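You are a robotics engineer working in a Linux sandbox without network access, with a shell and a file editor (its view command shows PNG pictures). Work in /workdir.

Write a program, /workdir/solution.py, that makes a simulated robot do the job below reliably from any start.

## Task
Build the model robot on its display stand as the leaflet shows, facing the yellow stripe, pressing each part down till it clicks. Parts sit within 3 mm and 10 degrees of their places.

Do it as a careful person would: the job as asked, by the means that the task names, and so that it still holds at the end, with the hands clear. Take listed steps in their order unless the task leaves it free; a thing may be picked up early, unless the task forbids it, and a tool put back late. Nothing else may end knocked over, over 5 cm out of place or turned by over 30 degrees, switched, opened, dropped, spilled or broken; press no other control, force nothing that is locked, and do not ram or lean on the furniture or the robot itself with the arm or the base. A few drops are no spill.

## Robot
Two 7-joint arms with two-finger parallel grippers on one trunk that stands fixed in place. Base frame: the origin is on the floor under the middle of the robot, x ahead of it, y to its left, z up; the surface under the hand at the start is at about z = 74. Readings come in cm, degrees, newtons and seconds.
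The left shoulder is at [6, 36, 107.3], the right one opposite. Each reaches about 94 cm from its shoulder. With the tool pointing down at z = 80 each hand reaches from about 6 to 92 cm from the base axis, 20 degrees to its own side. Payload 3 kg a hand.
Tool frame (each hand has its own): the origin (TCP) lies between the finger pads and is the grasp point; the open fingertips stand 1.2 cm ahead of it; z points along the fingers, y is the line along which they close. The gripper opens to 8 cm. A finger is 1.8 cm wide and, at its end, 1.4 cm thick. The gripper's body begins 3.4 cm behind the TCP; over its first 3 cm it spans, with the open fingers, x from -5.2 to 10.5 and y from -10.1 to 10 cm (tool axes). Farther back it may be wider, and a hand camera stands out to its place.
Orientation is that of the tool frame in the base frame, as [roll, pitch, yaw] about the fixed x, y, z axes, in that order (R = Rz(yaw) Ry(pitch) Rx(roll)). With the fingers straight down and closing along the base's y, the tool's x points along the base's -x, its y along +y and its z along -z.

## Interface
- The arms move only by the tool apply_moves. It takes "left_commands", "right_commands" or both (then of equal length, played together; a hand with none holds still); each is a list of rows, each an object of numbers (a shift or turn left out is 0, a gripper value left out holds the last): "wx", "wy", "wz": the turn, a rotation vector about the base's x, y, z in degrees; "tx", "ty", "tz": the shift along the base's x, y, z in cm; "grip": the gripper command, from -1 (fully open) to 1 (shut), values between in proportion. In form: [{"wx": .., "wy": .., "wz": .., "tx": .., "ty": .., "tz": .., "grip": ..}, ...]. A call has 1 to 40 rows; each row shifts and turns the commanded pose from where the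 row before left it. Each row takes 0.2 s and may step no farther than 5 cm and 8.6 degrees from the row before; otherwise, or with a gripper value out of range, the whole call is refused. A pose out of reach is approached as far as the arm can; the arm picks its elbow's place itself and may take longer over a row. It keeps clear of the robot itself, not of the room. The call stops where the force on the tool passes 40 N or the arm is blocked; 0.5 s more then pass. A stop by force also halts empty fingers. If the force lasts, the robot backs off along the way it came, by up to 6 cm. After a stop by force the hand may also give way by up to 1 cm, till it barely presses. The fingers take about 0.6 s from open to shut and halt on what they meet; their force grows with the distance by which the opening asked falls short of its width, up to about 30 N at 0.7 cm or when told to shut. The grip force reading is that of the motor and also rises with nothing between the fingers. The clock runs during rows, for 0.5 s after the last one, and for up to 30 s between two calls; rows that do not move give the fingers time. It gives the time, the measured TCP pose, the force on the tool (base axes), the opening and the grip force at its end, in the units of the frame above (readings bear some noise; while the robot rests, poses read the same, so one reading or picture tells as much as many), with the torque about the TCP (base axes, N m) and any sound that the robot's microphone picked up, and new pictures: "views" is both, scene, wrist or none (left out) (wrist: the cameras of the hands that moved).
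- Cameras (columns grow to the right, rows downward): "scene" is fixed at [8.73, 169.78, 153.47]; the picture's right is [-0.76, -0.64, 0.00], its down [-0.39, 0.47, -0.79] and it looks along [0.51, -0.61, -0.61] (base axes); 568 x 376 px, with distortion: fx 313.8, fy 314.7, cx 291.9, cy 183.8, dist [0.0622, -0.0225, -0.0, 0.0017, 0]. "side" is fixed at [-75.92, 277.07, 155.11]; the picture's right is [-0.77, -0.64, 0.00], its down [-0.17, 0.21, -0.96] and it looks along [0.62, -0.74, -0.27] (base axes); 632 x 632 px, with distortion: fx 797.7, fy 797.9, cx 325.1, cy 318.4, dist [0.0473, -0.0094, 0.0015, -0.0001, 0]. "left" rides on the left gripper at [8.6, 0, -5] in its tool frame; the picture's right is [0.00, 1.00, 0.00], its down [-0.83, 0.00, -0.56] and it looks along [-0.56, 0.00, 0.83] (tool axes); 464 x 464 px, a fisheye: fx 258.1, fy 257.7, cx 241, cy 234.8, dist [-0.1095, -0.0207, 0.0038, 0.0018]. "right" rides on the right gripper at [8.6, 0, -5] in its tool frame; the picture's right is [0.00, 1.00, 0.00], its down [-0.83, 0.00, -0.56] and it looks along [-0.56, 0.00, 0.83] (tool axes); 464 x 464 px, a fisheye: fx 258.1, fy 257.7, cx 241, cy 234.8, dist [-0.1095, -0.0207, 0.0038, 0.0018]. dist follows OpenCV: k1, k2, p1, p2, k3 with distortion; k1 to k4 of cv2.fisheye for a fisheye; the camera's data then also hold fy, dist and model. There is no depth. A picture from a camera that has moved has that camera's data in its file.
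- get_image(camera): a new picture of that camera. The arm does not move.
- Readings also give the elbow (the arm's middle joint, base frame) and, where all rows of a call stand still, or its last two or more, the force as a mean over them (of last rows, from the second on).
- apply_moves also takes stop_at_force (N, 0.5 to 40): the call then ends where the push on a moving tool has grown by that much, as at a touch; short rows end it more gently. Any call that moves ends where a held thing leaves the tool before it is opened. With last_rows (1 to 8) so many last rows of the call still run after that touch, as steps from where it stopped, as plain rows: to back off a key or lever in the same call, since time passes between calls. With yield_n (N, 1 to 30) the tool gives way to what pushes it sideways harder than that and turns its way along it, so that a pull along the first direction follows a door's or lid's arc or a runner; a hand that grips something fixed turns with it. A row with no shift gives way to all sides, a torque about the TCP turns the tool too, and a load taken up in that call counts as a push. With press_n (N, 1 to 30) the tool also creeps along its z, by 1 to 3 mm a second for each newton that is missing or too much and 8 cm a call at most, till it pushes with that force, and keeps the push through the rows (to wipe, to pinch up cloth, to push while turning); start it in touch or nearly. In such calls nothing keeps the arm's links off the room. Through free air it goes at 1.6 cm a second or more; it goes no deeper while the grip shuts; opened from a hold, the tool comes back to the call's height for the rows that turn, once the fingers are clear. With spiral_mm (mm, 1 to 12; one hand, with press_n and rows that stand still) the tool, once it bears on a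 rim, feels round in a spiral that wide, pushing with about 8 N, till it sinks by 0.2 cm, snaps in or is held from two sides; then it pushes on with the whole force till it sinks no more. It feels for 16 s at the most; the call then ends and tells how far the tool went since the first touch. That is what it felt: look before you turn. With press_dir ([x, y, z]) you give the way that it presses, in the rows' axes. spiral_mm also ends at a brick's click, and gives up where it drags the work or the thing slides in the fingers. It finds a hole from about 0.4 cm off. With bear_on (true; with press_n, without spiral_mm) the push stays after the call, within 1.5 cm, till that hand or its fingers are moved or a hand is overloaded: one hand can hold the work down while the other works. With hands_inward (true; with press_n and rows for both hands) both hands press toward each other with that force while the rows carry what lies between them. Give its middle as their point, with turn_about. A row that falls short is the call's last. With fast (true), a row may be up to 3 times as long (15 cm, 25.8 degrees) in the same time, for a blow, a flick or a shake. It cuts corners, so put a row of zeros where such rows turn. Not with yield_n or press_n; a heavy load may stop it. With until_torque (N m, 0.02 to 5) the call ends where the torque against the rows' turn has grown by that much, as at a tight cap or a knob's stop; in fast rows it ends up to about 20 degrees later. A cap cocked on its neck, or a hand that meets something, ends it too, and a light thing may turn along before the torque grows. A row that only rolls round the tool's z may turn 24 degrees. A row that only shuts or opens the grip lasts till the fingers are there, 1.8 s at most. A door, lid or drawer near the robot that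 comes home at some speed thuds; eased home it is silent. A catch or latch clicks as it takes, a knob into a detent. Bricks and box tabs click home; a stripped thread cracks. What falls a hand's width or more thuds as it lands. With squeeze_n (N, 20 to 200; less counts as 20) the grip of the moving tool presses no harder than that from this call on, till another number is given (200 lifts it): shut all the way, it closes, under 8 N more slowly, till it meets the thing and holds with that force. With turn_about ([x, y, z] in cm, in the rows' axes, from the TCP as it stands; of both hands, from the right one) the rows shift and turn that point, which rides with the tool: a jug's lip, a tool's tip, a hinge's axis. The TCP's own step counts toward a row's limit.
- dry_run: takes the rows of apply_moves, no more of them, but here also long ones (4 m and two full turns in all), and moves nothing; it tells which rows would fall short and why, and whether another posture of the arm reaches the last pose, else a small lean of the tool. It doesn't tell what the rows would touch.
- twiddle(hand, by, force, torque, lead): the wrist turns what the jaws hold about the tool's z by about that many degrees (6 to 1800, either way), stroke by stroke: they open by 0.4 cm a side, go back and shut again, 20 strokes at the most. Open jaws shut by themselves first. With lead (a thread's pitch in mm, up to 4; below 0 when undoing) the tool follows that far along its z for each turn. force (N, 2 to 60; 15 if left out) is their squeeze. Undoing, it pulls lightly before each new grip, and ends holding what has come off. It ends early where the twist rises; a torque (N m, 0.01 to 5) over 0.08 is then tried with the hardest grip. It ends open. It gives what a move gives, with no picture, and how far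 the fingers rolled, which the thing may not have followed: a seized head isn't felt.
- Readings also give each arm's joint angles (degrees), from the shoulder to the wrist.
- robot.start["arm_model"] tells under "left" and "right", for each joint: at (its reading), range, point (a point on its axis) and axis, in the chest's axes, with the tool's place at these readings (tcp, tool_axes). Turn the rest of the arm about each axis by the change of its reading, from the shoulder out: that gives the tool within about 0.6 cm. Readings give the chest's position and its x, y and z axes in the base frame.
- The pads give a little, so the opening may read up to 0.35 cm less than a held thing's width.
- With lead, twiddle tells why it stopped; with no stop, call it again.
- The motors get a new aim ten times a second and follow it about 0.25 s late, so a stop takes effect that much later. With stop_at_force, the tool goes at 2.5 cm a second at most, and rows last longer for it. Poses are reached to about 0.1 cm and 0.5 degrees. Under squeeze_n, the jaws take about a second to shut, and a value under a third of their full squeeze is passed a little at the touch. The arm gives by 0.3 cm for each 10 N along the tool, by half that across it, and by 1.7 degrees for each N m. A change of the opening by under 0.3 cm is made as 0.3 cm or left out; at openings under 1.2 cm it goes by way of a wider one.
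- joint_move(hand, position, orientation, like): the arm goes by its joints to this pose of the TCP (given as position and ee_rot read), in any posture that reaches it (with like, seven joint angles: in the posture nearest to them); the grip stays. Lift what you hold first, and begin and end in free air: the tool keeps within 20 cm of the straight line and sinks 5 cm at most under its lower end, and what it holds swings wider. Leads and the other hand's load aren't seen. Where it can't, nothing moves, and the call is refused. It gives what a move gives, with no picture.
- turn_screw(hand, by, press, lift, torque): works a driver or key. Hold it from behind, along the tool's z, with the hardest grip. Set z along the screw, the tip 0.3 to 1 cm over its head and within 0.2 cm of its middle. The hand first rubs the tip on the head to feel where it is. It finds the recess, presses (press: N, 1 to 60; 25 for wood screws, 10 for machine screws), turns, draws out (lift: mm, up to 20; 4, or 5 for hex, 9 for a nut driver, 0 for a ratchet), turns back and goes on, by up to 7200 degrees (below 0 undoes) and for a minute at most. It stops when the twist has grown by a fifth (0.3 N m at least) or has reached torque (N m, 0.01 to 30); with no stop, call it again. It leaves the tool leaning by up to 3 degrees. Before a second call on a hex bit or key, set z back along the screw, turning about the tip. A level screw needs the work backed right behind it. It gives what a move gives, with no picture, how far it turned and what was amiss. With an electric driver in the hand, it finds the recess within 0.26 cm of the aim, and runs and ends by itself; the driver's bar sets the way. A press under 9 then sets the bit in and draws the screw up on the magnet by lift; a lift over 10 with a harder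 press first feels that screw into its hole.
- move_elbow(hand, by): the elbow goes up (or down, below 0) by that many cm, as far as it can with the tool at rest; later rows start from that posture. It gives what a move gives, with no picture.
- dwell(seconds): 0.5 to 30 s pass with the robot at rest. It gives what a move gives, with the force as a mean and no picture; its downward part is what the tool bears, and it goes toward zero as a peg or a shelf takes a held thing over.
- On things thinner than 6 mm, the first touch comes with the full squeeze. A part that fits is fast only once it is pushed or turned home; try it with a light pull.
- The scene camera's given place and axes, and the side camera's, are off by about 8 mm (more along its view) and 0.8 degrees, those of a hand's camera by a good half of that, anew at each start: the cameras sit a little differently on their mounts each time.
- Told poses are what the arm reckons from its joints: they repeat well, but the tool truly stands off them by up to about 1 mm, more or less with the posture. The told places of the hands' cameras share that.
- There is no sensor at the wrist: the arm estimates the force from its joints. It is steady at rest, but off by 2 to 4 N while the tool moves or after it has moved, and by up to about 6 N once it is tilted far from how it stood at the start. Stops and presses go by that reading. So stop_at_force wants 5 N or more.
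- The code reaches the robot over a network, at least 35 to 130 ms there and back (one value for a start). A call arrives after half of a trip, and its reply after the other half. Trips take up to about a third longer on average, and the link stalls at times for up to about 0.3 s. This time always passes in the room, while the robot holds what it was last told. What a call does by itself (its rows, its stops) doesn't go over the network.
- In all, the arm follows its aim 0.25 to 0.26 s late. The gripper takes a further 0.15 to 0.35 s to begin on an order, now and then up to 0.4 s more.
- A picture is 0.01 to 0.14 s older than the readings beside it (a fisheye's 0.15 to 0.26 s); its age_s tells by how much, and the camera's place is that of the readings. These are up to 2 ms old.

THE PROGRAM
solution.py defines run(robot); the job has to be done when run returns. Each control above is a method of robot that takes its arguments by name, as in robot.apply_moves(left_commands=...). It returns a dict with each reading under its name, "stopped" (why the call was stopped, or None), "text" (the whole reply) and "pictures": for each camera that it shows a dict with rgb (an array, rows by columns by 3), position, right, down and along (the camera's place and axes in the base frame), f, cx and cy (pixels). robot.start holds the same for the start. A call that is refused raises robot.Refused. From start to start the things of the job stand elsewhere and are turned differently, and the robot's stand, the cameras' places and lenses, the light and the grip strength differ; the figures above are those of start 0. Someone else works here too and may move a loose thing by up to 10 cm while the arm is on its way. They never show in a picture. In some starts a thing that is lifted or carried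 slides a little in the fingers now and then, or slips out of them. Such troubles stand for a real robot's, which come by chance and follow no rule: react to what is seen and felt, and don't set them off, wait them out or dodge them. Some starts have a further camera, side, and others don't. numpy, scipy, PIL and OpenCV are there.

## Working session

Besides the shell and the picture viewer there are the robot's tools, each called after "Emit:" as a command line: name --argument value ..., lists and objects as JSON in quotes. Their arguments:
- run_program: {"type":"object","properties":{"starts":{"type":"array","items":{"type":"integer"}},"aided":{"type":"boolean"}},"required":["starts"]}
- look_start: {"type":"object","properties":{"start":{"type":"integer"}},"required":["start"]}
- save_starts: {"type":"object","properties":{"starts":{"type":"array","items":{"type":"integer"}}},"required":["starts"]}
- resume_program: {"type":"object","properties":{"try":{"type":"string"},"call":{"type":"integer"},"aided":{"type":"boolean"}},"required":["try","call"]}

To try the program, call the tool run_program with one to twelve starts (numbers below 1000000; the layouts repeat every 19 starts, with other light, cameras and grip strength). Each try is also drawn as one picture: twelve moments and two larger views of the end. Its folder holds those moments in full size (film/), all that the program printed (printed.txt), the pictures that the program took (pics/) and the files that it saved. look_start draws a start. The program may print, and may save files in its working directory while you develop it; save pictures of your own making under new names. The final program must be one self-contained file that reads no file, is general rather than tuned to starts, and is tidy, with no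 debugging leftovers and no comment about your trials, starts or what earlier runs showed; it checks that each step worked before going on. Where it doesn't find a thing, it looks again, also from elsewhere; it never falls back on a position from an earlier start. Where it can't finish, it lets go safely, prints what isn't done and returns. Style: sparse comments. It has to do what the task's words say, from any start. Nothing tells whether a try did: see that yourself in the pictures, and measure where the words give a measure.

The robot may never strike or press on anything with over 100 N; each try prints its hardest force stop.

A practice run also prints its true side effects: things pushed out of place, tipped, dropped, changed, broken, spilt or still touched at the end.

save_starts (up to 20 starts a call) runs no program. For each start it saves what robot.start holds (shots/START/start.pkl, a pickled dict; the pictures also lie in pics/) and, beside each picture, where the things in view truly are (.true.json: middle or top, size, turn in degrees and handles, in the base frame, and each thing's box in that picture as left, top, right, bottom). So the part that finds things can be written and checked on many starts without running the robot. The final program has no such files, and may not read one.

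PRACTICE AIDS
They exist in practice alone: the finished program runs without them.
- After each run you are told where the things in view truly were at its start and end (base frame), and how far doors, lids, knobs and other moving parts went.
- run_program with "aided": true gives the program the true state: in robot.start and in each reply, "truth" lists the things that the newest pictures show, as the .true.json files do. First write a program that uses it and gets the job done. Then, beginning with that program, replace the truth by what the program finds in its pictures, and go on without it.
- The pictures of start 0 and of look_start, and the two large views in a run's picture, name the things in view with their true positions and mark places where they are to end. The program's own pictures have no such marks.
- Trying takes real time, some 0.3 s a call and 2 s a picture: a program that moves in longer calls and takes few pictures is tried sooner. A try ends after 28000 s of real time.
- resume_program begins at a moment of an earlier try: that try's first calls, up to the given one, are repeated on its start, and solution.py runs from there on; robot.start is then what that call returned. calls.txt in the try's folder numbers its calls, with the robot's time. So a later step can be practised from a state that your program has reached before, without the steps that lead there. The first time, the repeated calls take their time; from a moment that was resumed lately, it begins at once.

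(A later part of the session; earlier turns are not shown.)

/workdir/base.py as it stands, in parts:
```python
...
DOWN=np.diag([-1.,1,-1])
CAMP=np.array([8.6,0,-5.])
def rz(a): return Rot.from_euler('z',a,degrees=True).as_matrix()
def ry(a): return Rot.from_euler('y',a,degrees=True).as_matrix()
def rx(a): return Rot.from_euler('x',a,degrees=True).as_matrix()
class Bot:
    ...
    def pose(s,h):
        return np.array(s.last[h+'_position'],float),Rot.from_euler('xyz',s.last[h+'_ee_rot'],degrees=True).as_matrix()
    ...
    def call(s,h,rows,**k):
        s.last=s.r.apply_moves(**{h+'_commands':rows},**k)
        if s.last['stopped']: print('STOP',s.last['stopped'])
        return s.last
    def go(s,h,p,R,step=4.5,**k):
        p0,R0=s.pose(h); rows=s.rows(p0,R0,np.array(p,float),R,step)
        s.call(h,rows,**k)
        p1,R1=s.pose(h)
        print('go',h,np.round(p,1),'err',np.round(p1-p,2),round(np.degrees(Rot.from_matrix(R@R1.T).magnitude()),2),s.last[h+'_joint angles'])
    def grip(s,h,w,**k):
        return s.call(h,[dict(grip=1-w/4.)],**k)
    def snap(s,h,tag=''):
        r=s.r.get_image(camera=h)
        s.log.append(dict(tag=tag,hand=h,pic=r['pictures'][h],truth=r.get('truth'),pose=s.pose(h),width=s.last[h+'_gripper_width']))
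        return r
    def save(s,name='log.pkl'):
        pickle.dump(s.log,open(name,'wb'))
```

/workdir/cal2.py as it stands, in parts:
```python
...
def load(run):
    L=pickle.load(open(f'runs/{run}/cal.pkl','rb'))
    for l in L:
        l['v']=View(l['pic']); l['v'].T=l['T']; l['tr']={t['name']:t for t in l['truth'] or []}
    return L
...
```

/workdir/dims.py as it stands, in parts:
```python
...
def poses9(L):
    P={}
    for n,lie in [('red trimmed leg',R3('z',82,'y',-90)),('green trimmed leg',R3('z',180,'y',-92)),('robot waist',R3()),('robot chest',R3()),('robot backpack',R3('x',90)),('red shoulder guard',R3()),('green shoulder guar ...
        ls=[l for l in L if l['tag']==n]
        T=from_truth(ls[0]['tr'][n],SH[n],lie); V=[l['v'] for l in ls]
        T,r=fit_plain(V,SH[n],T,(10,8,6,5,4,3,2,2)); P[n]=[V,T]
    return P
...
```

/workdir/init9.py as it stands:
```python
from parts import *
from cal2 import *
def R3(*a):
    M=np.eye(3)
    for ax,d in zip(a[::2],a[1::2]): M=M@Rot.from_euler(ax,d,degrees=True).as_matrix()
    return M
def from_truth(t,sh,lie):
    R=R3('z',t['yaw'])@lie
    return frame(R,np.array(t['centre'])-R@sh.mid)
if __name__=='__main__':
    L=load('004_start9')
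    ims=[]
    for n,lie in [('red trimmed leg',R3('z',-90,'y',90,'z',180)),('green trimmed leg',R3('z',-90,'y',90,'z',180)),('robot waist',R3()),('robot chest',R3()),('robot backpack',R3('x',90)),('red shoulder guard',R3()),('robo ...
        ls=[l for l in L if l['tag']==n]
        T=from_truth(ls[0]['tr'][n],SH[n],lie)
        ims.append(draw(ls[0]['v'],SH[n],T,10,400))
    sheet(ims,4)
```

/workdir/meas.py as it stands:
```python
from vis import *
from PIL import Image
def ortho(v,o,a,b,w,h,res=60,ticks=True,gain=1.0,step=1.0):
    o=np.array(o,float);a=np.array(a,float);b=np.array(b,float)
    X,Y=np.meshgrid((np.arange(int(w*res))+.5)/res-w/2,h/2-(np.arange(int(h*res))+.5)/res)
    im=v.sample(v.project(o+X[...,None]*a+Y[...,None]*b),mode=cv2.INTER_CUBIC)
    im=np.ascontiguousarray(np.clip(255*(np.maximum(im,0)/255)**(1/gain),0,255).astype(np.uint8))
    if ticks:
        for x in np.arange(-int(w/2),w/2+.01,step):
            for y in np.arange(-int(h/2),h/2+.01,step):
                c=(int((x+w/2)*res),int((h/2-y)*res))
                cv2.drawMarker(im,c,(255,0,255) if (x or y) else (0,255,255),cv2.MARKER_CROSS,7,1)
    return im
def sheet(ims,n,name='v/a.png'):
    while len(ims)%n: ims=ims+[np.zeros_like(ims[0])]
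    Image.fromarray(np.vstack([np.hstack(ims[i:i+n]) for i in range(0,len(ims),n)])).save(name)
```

View /workdir/v/a.png

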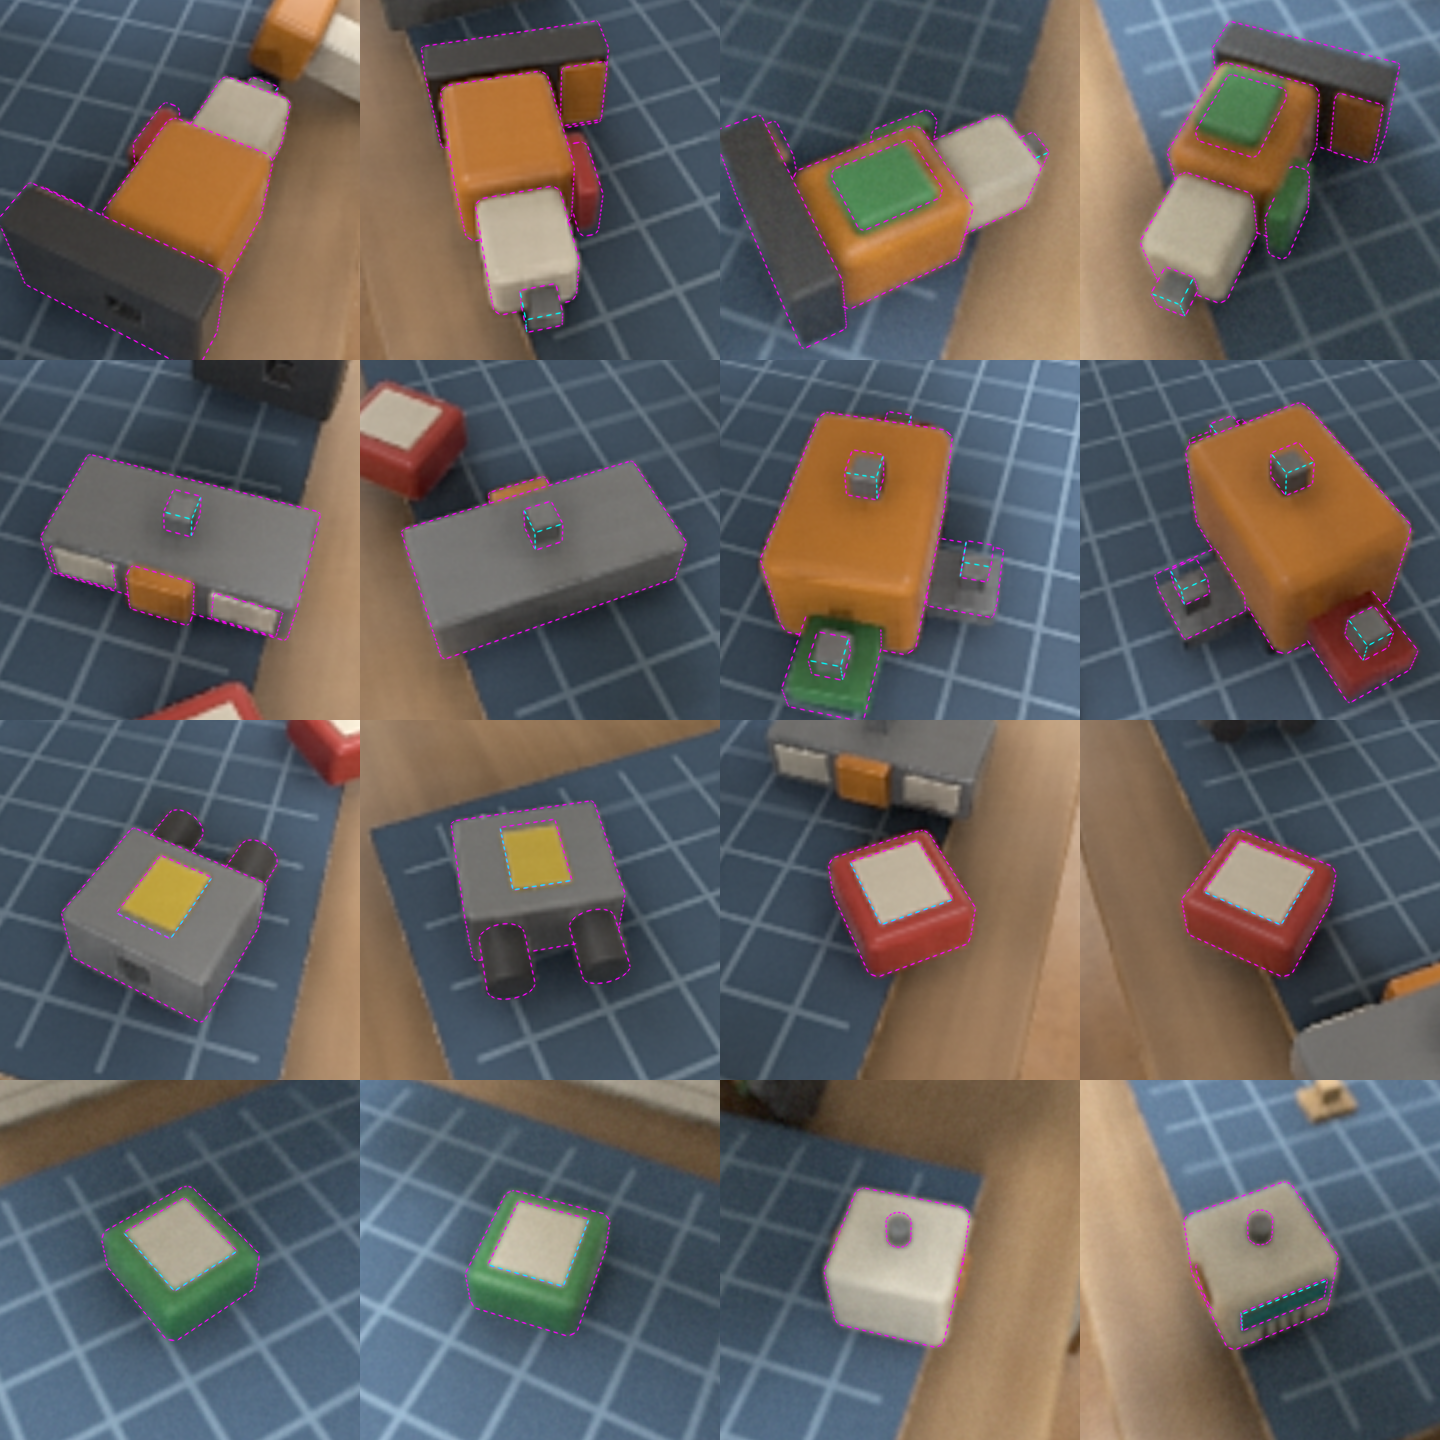

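View /workdir/v/b.png

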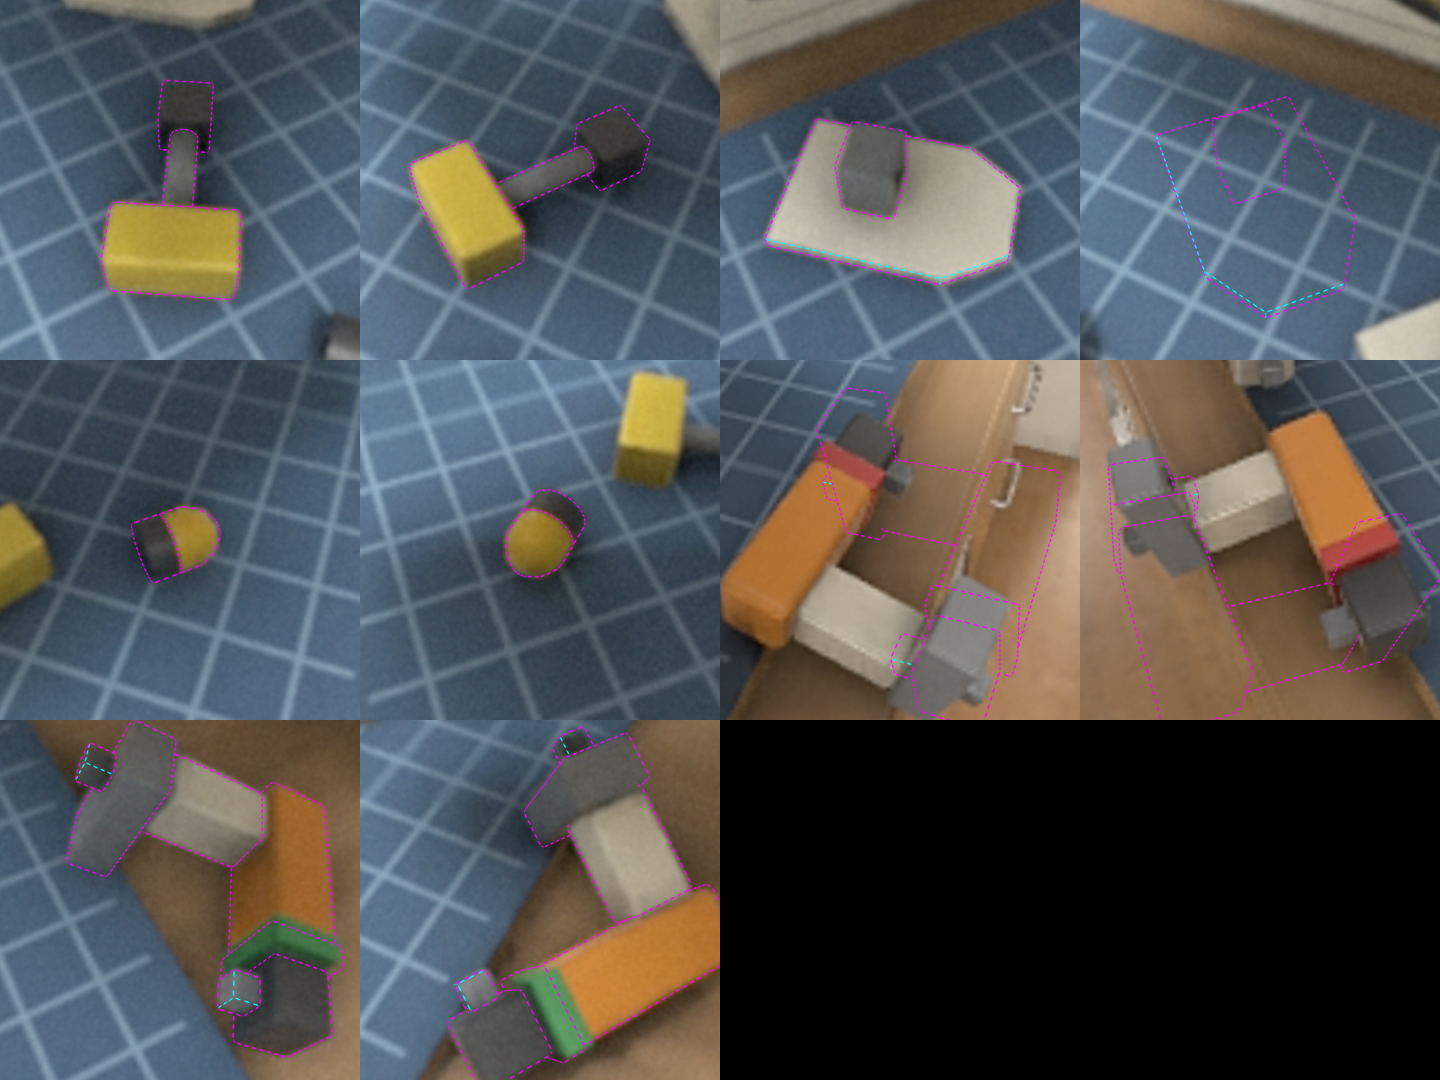

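```bash
cd /workdir
cat base.py > solution.py; cat >> solution.py <<'E'

def view(b,h,target,yaw,pitch,dist,off=0,tag=''):
    R=rz(yaw)@ry(-pitch)@DOWN
    a=np.radians(34.3-off)
    d=R@np.array([-np.sin(a),0,np.cos(a)])
    p=np.array(target)-d*dist-R@CAMP
    p0,R0=b.pose(h)
    rows=b.rows(p0,R0,p,R)+[{}]*3
    b.call(h,rows)
    b.snap(h,tag)

def run(robot):
    b=Bot(robot)
    b.go('right',[45,-45,105],DOWN)
    for h in ('left','right'):
        s=1 if h=='left' else -1
        for yaw,pitch in ((0,-30),(-60*s,0),(0,10),(30*s,0)):
            view(b,h,[67,0,76],yaw,pitch,22,0,'stand')
        b.go(h,[45,45*s,105],DOWN)
    # left gripper held level, pointing ahead; right camera looks at it from the side
    view(b,'right',[52,12,104],90,45,24,0,'x')
    R0=ry(-90)@DOWN
    b.go('left',[52,30,104],DOWN)
    b.go('left',[52,14,104],DOWN)
    def shot(tag):
        b.call('left',[{}]*2)
        b.snap('right',tag); b.log[-1]['other']=b.pose('left'); b.log[-1]['ow']=b.last['left_gripper_width']
        b.snap('left',tag+'own')
    for yaw in (0,45,90,-45,-90):
        b.go('left',[52,14,104],rz(yaw)@DOWN)
        for w in ((8,3,0) if yaw in(0,90) else (3,)):
            b.grip('left',w); shot('g%d_%d'%(yaw,w))
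    b.go('left',[52,14,104],DOWN)
    b.go('left',[52,14,104],rx(-60)@rz(0)@DOWN); shot('tip')
    b.grip('left',8); shot('tip')
    print(b.last['text'])
    b.save()
E
```

```text
(no output)
```

Emit:
run_program --starts '[9]'

```text
start 9: the program ran to its end; ended at 78 s after 73 calls; force stops 0; side effects: none; picture: runs/005_start9/film.png
truly, at the start (base frame, cm): red trimmed leg middle [53.1, 15.3, 76.4], turned 1.0 degrees; green trimmed leg middle [53.7, -12.2, 76.3], turned -134.0 degrees; robot waist middle [54.2, 25.5, 76.0], turned 179.0 degrees; robot chest middle [63.5, 26.0, 77.3], turned 96.0 degrees; robot backpack middle [54.9, 38.9, 75.8], turned -12.0 degrees; red trimmed arm middle [48.8, 6.2, 76.1], turned 177.0 degrees; red shoulder guard middle [51.9, 30.7, 75.6], turned 41.0 degrees; green trimmed arm middle [62.1, -44.6, 75.9], turned -122.0 degrees; green shoulder guard middle [70.1, -15.2, 75.6], turned -82.0 degrees; robot head middle [52.7, -39.0, 76.4], turned 4.0 degrees; yellow beacon middle [57.1, -23.8, 75.5], turned -49.0 degrees; robot shield middle [70.7, -26.3, 75.9], turned 137.0 degrees; robot mallet middle [63.0, -22.5, 75.6], turned -34.0 degrees; robot leaflet middle [87.9, -23.0, 87.3], turned -90.0 degrees; blue craft board middle [63.5, 0.0, 76.2], turned -90.0 degrees; display stand middle [67.0, 0.0, 75.8], turned -90.0 degrees
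truly, at the end (base frame, cm): red trimmed leg middle [53.1, 15.3, 76.4], turned 1.0 degrees; green trimmed leg middle [53.7, -12.2, 76.3], turned -134.0 degrees; robot waist middle [54.2, 25.5, 76.0], turned 179.0 degrees; robot chest middle [63.5, 26.0, 77.3], turned 96.0 degrees; robot backpack middle [54.9, 38.9, 75.8], turned -12.0 degrees; red trimmed arm middle [48.8, 6.2, 76.1], turned 177.0 degrees; red shoulder guard middle [51.9, 30.7, 75.6], turned 41.0 degrees; green trimmed arm middle [62.1, -44.6, 75.9], turned -122.0 degrees; green shoulder guard middle [70.1, -15.2, 75.6], turned -82.0 degrees; robot head middle [52.7, -39.0, 76.4], turned 4.0 degrees; yellow beacon middle [57.1, -23.8, 75.5], turned -49.0 degrees; robot shield middle [70.7, -26.3, 75.9], turned 137.0 degrees; robot mallet middle [63.0, -22.5, 75.6], turned -34.0 degrees; blue craft board middle [63.5, 0.0, 76.2], turned -90.0 degrees; display stand middle [67.0, 0.0, 75.8], turned -90.0 degrees; calculator equals button middle [79.1, 13.7, 75.6], slid to -0.0 (shut 0.0, open 0.2)
truly, parts that move: spares drawer slides from 0 (shut) to 95 (open) mm: 0 at the start, 0 to 0 on the way, 0 at the end; washers drawer slides from 0 (shut) to 95 (open) mm: 0 at the start, 0 to 0 on the way, 0 at the end; cells drawer slides from 0 (shut) to 95 (open) mm: -0 at the start, -0 to -0 on the way, -0 at the end; calculator plus button slides from 0 (shut) to 2 (open) mm: -0 at the start, -0 to -0 on the way, -0 at the end; wind-up radio crank turns from 0 (shut) to 360 (open) degrees: -0 at the start, -0 to -0 on the way, -0 at the end; wind-up radio mode switch slides from 0 (shut) to 16 (open) mm: 0 at the start, 0 to 0 on the way, 0 at the end; calculator equals button slides from 0 (shut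) to 2 (open) mm: -0 at the start, -0 to -0 on the way, -0 at the end; calculator zero button slides from 0 (shut) to 2 (open) mm: -0 at the start, -0 to -0 on the way, -0 at the end
go right [ 45 -45 105] err [-0.04  0.02  0.01] 0.1 [-4.7, -24.7, -7.9, 147.1, -3.8, 57.5, -9.9]
go left [ 45  45 105] err [ 0.06 -0.03 -0.04] 0.42 [3.4, -25.3, -15.7, 146.9, -8.0, 57.8, -6.1]
go right [ 45 -45 105] err [-0.08 -0.09 -0.02] 0.25 [8.6, -26.2, -20.9, 146.9, -10.5, 58.3, -4.6]
go left [ 52  30 104] err [0.   0.14 0.02] 0.2 [12.1, -12.4, -4.7, 137.3, -1.2, 54.8, 8.2]
go left [ 52  14 104] err [ 0.01 -0.12  0.07] 0.3 [19.5, -4.5, 6.1, 128.6, 0.5, 55.6, 25.3]
go left [ 52  14 104] err [ 0.01 -0.03  0.  ] 0.42 [19.4, -4.3, 6.0, 128.3, 0.8, 56.3, 24.9]
go left [ 52  14 104] err [0.   0.   0.01] 0.17 [17.6, -4.5, 7.8, 128.7, 0.9, 55.8, 69.8]
go left [ 52  14 104] err [0.03 0.01 0.  ] 0.33 [15.8, -4.3, 9.6, 128.3, 0.9, 56.3, 114.9]
go left [ 52  14 104] err [ 0.02 -0.01  0.  ] 0.42 [19.8, -4.5, 5.7, 128.7, 0.7, 55.7, -20.4]
go left [ 52  14 104] err [ 0.03 -0.01  0.02] 0.37 [21.1, -4.5, 4.5, 128.6, 0.0, 55.7, -64.4]
go left [ 52  14 104] err [0.05 0.   0.02] 0.36 [17.5, -4.6, 8.0, 128.8, 0.6, 55.5, 25.3]
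go left [ 52  14 104] err [-0.03 -0.06 -0.04] 0.46 [17.1, -3.9, -7.3, 137.6, 73.0, 63.1, -37.3]
t: 78.0
left_position: [51.96, 13.95, 103.95]
left_ee_rot: [-119.7, 0.1, 179.7]
left_force: [2.2, -2.3, -0.7]
left_mean force: [2.23, -2.21, -0.67]
left_wrist_torque: [-0.17, -0.03, -0.17]
left_gripper_width: 8.02
left_finger_force: 0.0
left_joint angles: [17.1, -3.9, -7.3, 137.6, 72.8, 63.1, -37.1]
left_elbow: [12.1, 35.21, 139.39]
right_position: [51.99, -1.83, 110.97]
right_ee_rot: [-180.0, 45.1, -90.4]
right_force: [-1.7, -0.7, 0.7]
right_mean force: [-1.83, -0.62, 0.62]
right_wrist_torque: [0.17, -0.15, -0.29]
right_gripper_width: 8.02
right_finger_force: 0.0
right_joint angles: [69.6, -7.0, -39.5, 127.6, 51.2, 45.1, -93.7]
right_elbow: [11.8, -35.5, 139.42]
left joints allow a turn about the tool's z of: [170.0, -150.0]
chest position: [-0.02, -0.01, 107.29]
chest axes: [[1.0, 0.0, 0.0], [0.0, 1.0, 0.0], [0.0, 0.0, 1.0]]
```

```bash
cd /workdir; python3 cal2.py 005_start9 63.5 0; python3 -c "
from cal2 import *
L=load('005_start9')
A=[l for l in L if 'other' in l]
sheet([np.rot90(l['pic']['rgb'],2) for l in A]+[np.rot90(L[10]['pic']['rgb'],2)],4)
print([l['tag'] for l in A],[l['ow'] for l in A])
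"
```

```text
left marks [ 0.576 -0.572 -1.201  0.003  0.001  0.006] 1.2442983380460646
left 6951 0.18041032350429817 [ 0.419 -0.571 -1.27   0.481  0.165  0.298] [63.349 -0.132 74.716  0.025 -0.006 -0.181]
right marks [ 0.082  0.151 -0.8   -0.001  0.004 -0.   ] 0.8538298286308645
right 2423 0.19228551191779666 [ 0.168  0.132 -0.866 -0.086  0.03  -0.004] [63.411 -0.038 74.846  0.001  0.13   0.04 ]
['g0_8', 'g0_3', 'g0_0', 'g45_3', 'g90_8', 'g90_3', 'g90_0', 'g-45_3', 'g-90_3', 'tip', 'tip'] [8.02, 2.96, 0.0, 3.0, 7.94, 2.96, 0.0, 3.0, 3.0, 3.0, 8.02]
```

View /workdir/v/a.png

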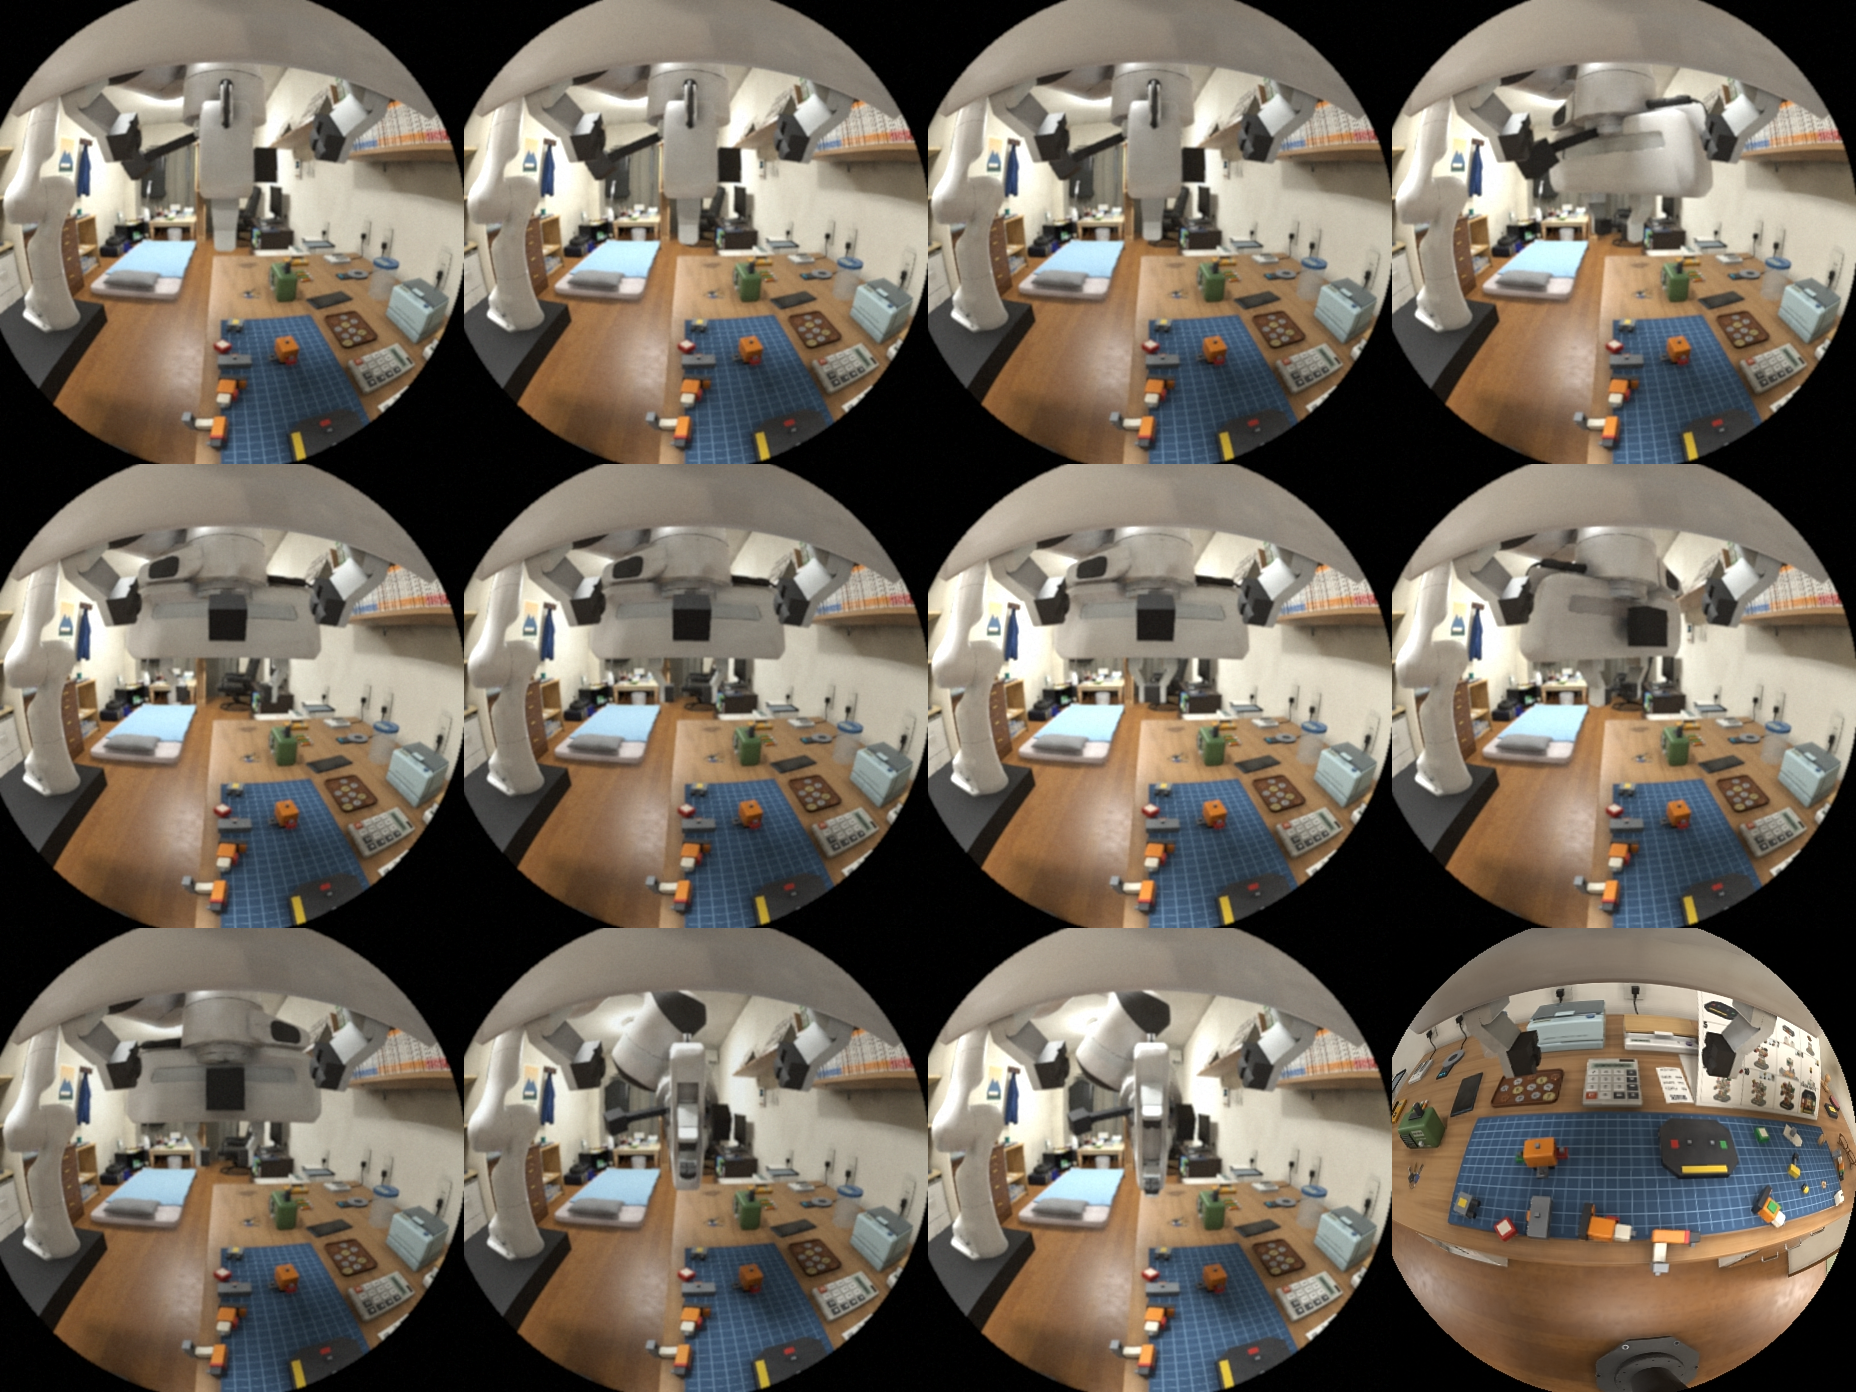

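```bash
cd /workdir; python3 -c "
from cal2 import *
L=load('005_start9')
A=[l for l in L if 'other' in l]
def tv(l,a,off=0,w=26,h=26,res=30,zc=-9):
    p,R=l['other']; p=p+[.1,.15,.05]; n=np.cross(R[:,a],R[:,2]); n=n*np.sign(n@(l['v'].T[:3,3]-p))
    return ortho(l['v'],p+R[:,2]*zc+n*off,R[:,a],-R[:,2],w,h,res,gain=1.3)
sheet([tv(A[2],0),tv(A[4],1),tv(A[8],1),tv(A[0],0,9)],2)
sheet([tv(A[4],1,.9,14,8,60,-1),tv(A[5],1,.9,14,8,60,-1),tv(A[6],1,.9,14,8,60,-1),tv(A[0],0,5.4,14,8,60,-1)],2,'v/b.png')
"
```

```text
(no output)
```

View /workdir/v/a.png

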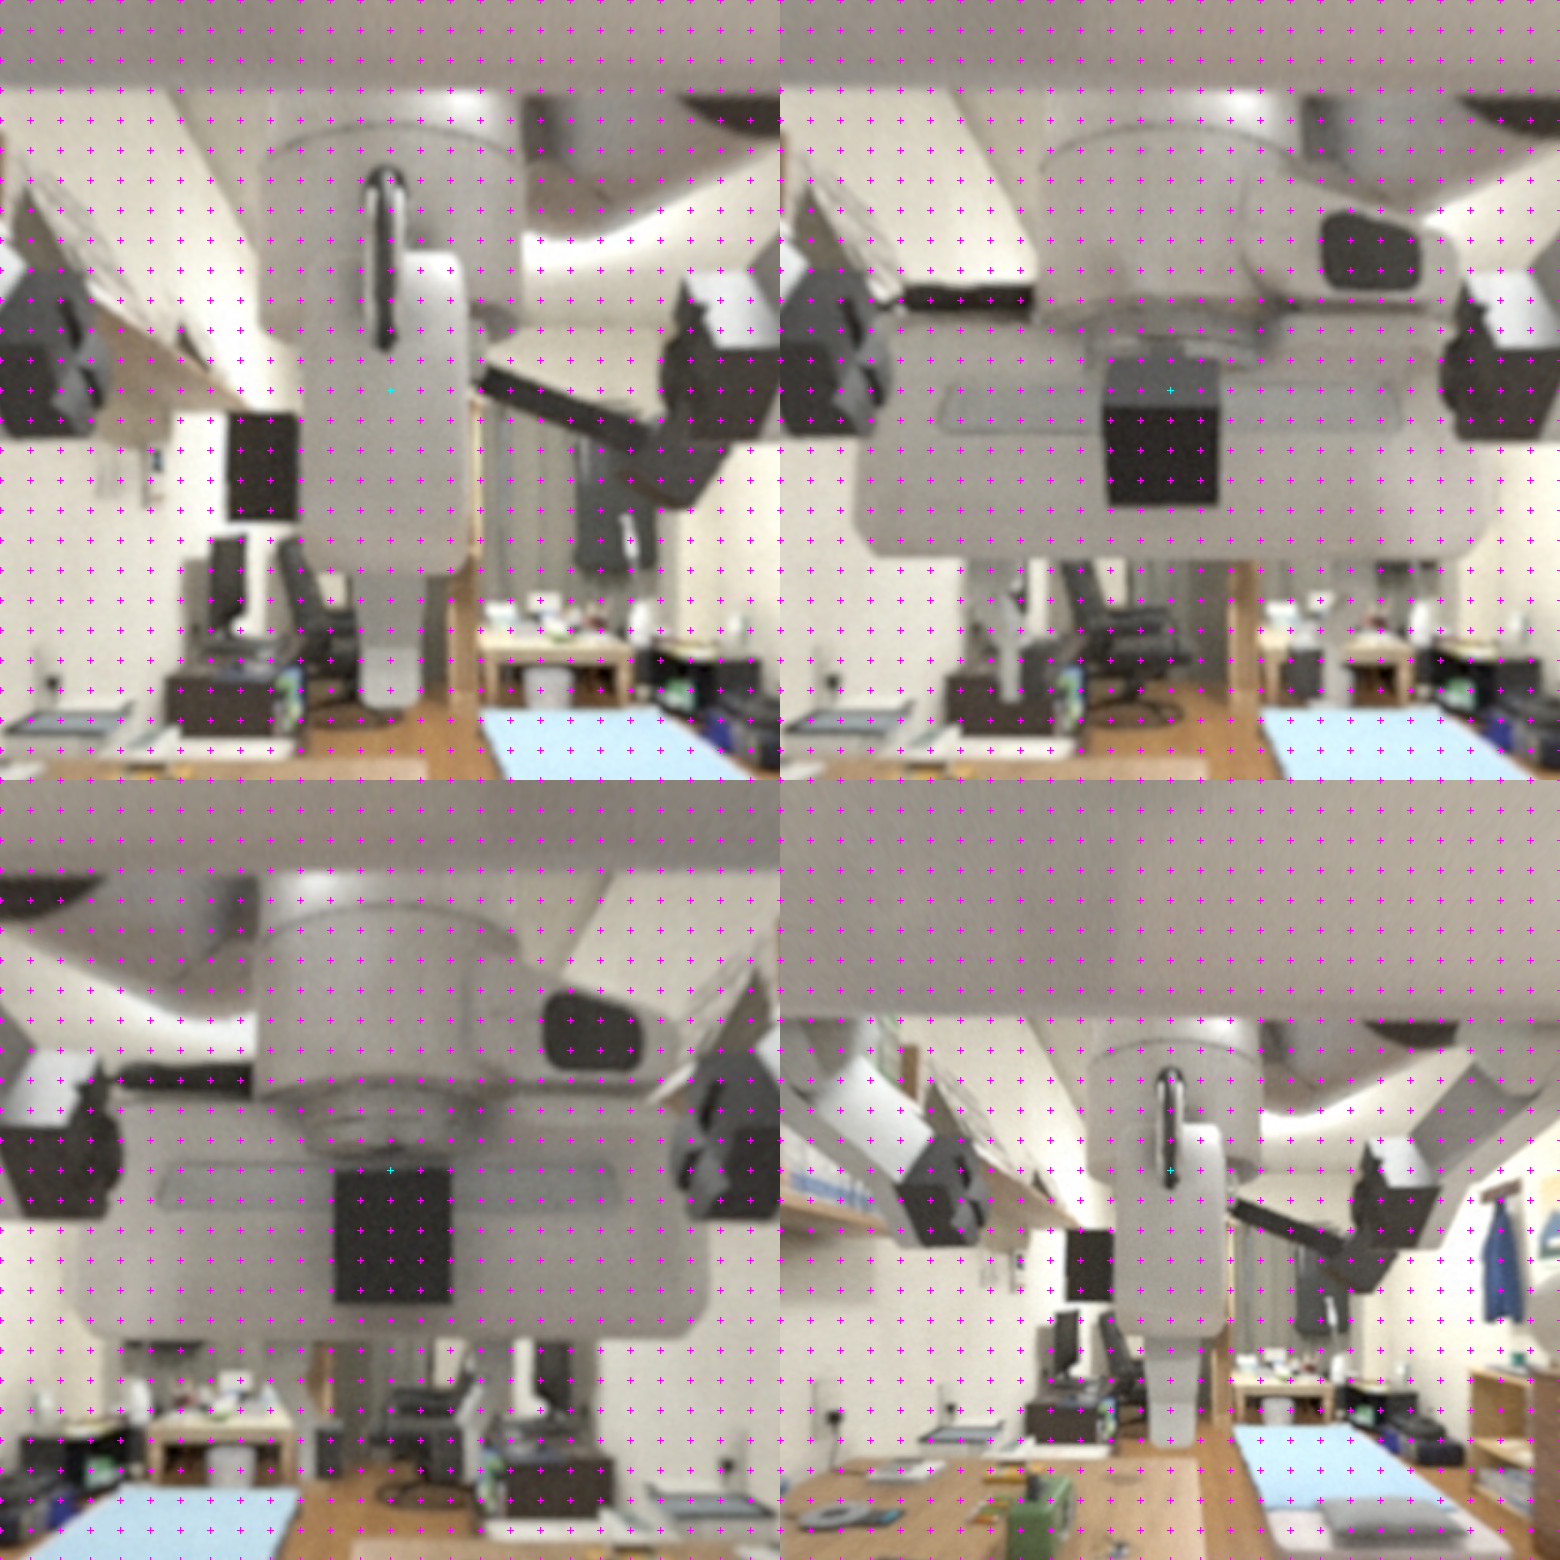

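View /workdir/v/b.png

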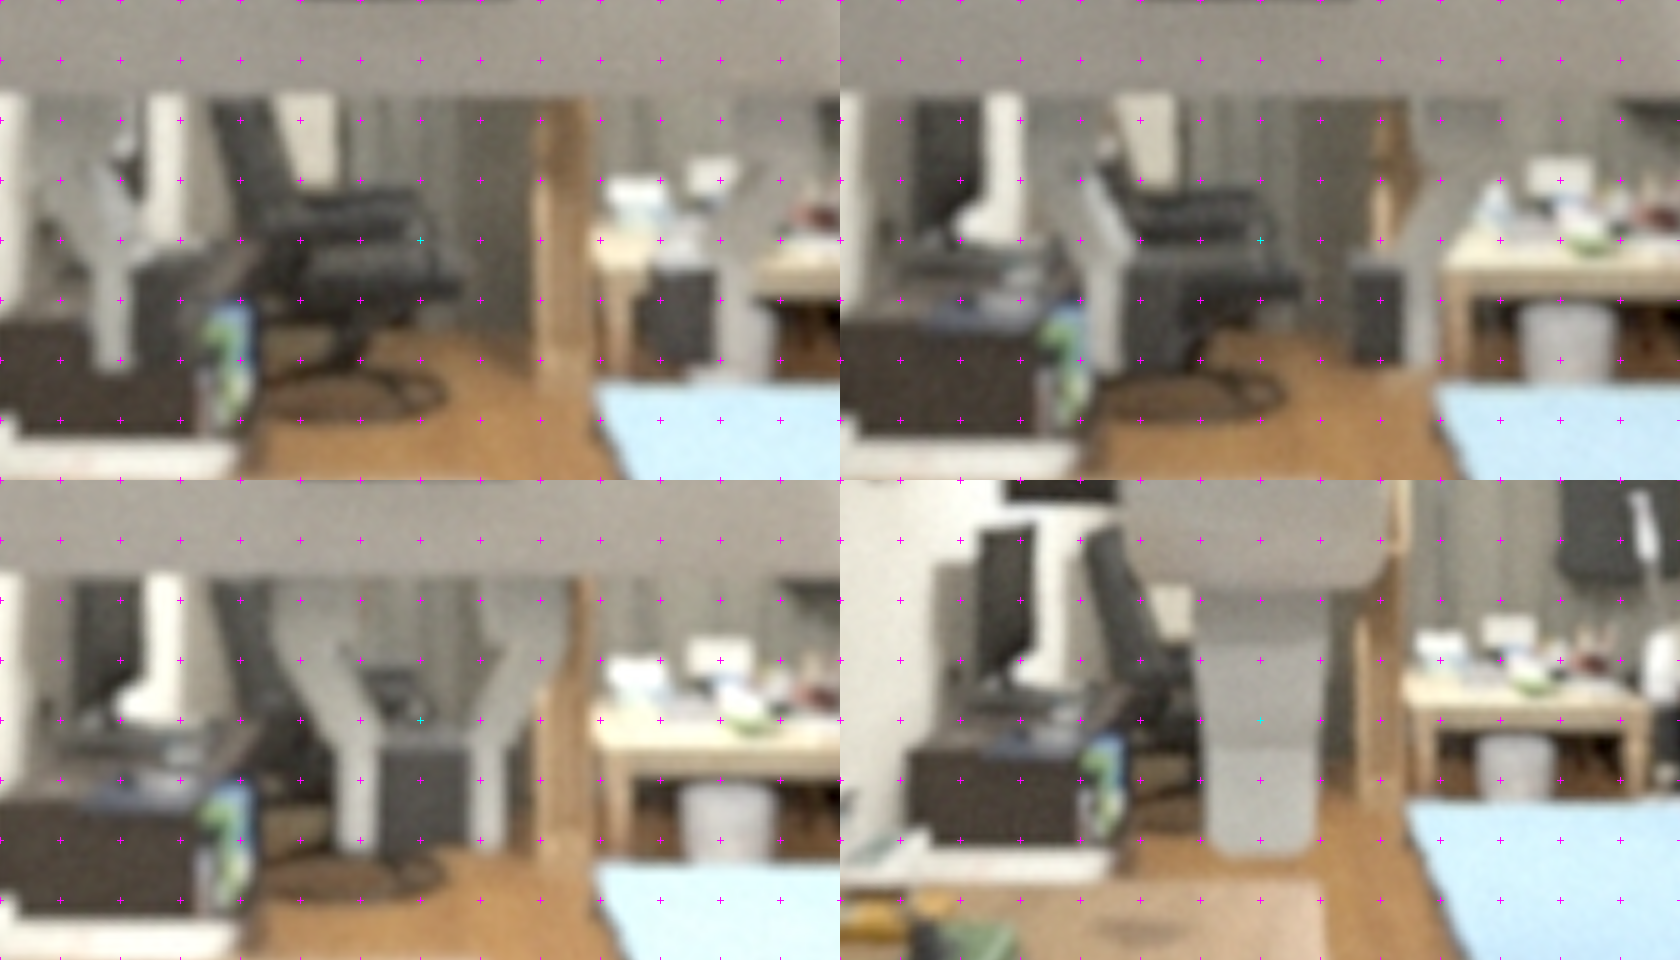

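```bash
cd /workdir
python3 - <<'E'
from dims import *
L=load('004_start9'); P=poses9(L)
pickle.dump({k:v[1] for k,v in P.items()},open('poses9.pkl','wb'))
for k in ('green trimmed leg','red trimmed leg','robot waist'): print(k,repr(P[k][1].round(4).tolist()))
E
cat base.py > solution.py; cat >> solution.py <<'E'

def fr(R,p):
    T=np.eye(4); T[:3,:3]=R; T[:3,3]=p; return T
def G(p,z,y): 
    z=np.array(z,float); y=np.array(y,float); return fr(np.c_[np.cross(y,z),y,z],p)
OFF={'left':np.array([.09,.15,.08]),'right':np.array([.04,.04,0])}
def mv(b,h,T,back=0,step=4.5,exact=False,**k):
    p=T[:3,3]-T[:3,2]*back-OFF[h]; R=T[:3,:3]
    for i in range(3 if exact else 1):
        p0,R0=b.pose(h); b.call(h,b.rows(p0,R0,p,R,step)+[{}]*2,**k)
        p1,R1=b.pose(h)
        print('mv',h,np.round(p,1),'err',np.round(p1-p,2),round(np.degrees(Rot.from_matrix(R@R1.T).magnitude()),2),b.last[h+'_joint angles'],b.last[h+'_force'])
def both(b,tag):
    for h in ('left','right'):
        b.snap(h,tag); b.log[-1]['hands']={k:(b.pose(k),b.last[k+'_gripper_width']) for k in ('left','right')}
def view(b,h,target,yaw,pitch,dist,off=0,tag=''):
    R=rz(yaw)@ry(-pitch)@DOWN
    a=np.radians(34.3-off)
    d=R@np.array([-np.sin(a),0,np.cos(a)])
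    p=np.array(target)-d*dist-R@CAMP
    p0,R0=b.pose(h)
    b.call(h,b.rows(p0,R0,p,R)+[{}]*3)
def run(robot):
    b=Bot(robot)
    T=np.array(LEG)
    g1=G([.2,-.7,.7],[-1,0,0],[0,1,0])
    if (T@g1)[0,0]>0: g1=G([.2,-.7,.7],[-1,0,0],[0,-1,0])
    b.grip('right',6.5)
    mv(b,'right',T@g1,8); b.snap('right','pre'); mv(b,'right',T@g1,0,2,True)
    print(b.grip('right',0)['text'])
    mv(b,'right',T@g1,10); b.snap('right','held')
    # V handover: part z points up-left, part x up-right
    H=fr(rx(-45)@rz(-90),[58,0,90])
    print('g1 x',(H@g1)[:3,0])
    mv(b,'right',H@g1)
    g2=G([0,0,6.5],[0,0,-1],[0,1,0])
    if (H@g2)[2,0]<0: g2=G([0,0,6.5],[0,0,-1],[0,-1,0])
    print('g2 x',(H@g2)[:3,0])
    b.grip('left',4)
    mv(b,'left',H@g2,8); both(b,'hand'); mv(b,'left',H@g2,0,2,True); both(b,'hand')
    print(b.grip('left',0)['text'])
    print(b.grip('right',7)['text'])
    mv(b,'right',H@g1,12); both(b,'held')
    view(b,'right',[67,-2.1,77],60,20,16)
    Z=fr(rz(-90),[67.04,-2.1,76.2])
    for dx in (.35,.2,.12,.06,0):
        Zd=Z.copy(); Zd[1,3]+=dx; Zd[2,3]+=1.2
        mv(b,'left',Zd@g2,0,4.5,True); both(b,'hover')
        r=b.call('left',[dict(tz=-.1)]*14+[{}]*2,stop_at_force=6)
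        print(dx,r['left_position'],r['left_force'],[k for k in r if 'sound' in k],r['stopped'])
        if r['left_position'][2]<82.9: break
    print(r['text'])
    both(b,'touch')
    for f in (8,12,16,20,25):
        r=b.call('left',[{}]*8,press_n=f); print(f,r['text'])
    both(b,'pressed')
    b.grip('left',4); mv(b,'left',Z@g2,6); both(b,'done')
    b.save()
E
python3 - <<'E'
import pickle
P=pickle.load(open('/workdir/poses9.pkl','rb'))
open('/workdir/solution.py','a').write('LEG='+repr(P['green trimmed leg'].round(5).tolist())+'\n')
E
```

```text
green trimmed leg [[-0.0591, -0.718, -0.6935, 55.9089], [0.0154, 0.694, -0.7198, -8.957], [0.9981, -0.0532, -0.0299, 76.1376], [0.0, 0.0, 0.0, 1.0]]
red trimmed leg [[-0.0297, -0.9836, -0.1779, 53.0866], [-0.0004, 0.178, -0.984, 19.1151], [0.9996, -0.0291, -0.0057, 76.4943], [0.0, 0.0, 0.0, 1.0]]
robot waist [[-0.9999, -0.0148, 0.0038, 54.2329], [0.0148, -0.9999, -0.0051, 25.3376], [0.0039, -0.005, 1.0, 74.7537], [0.0, 0.0, 0.0, 1.0]]
```

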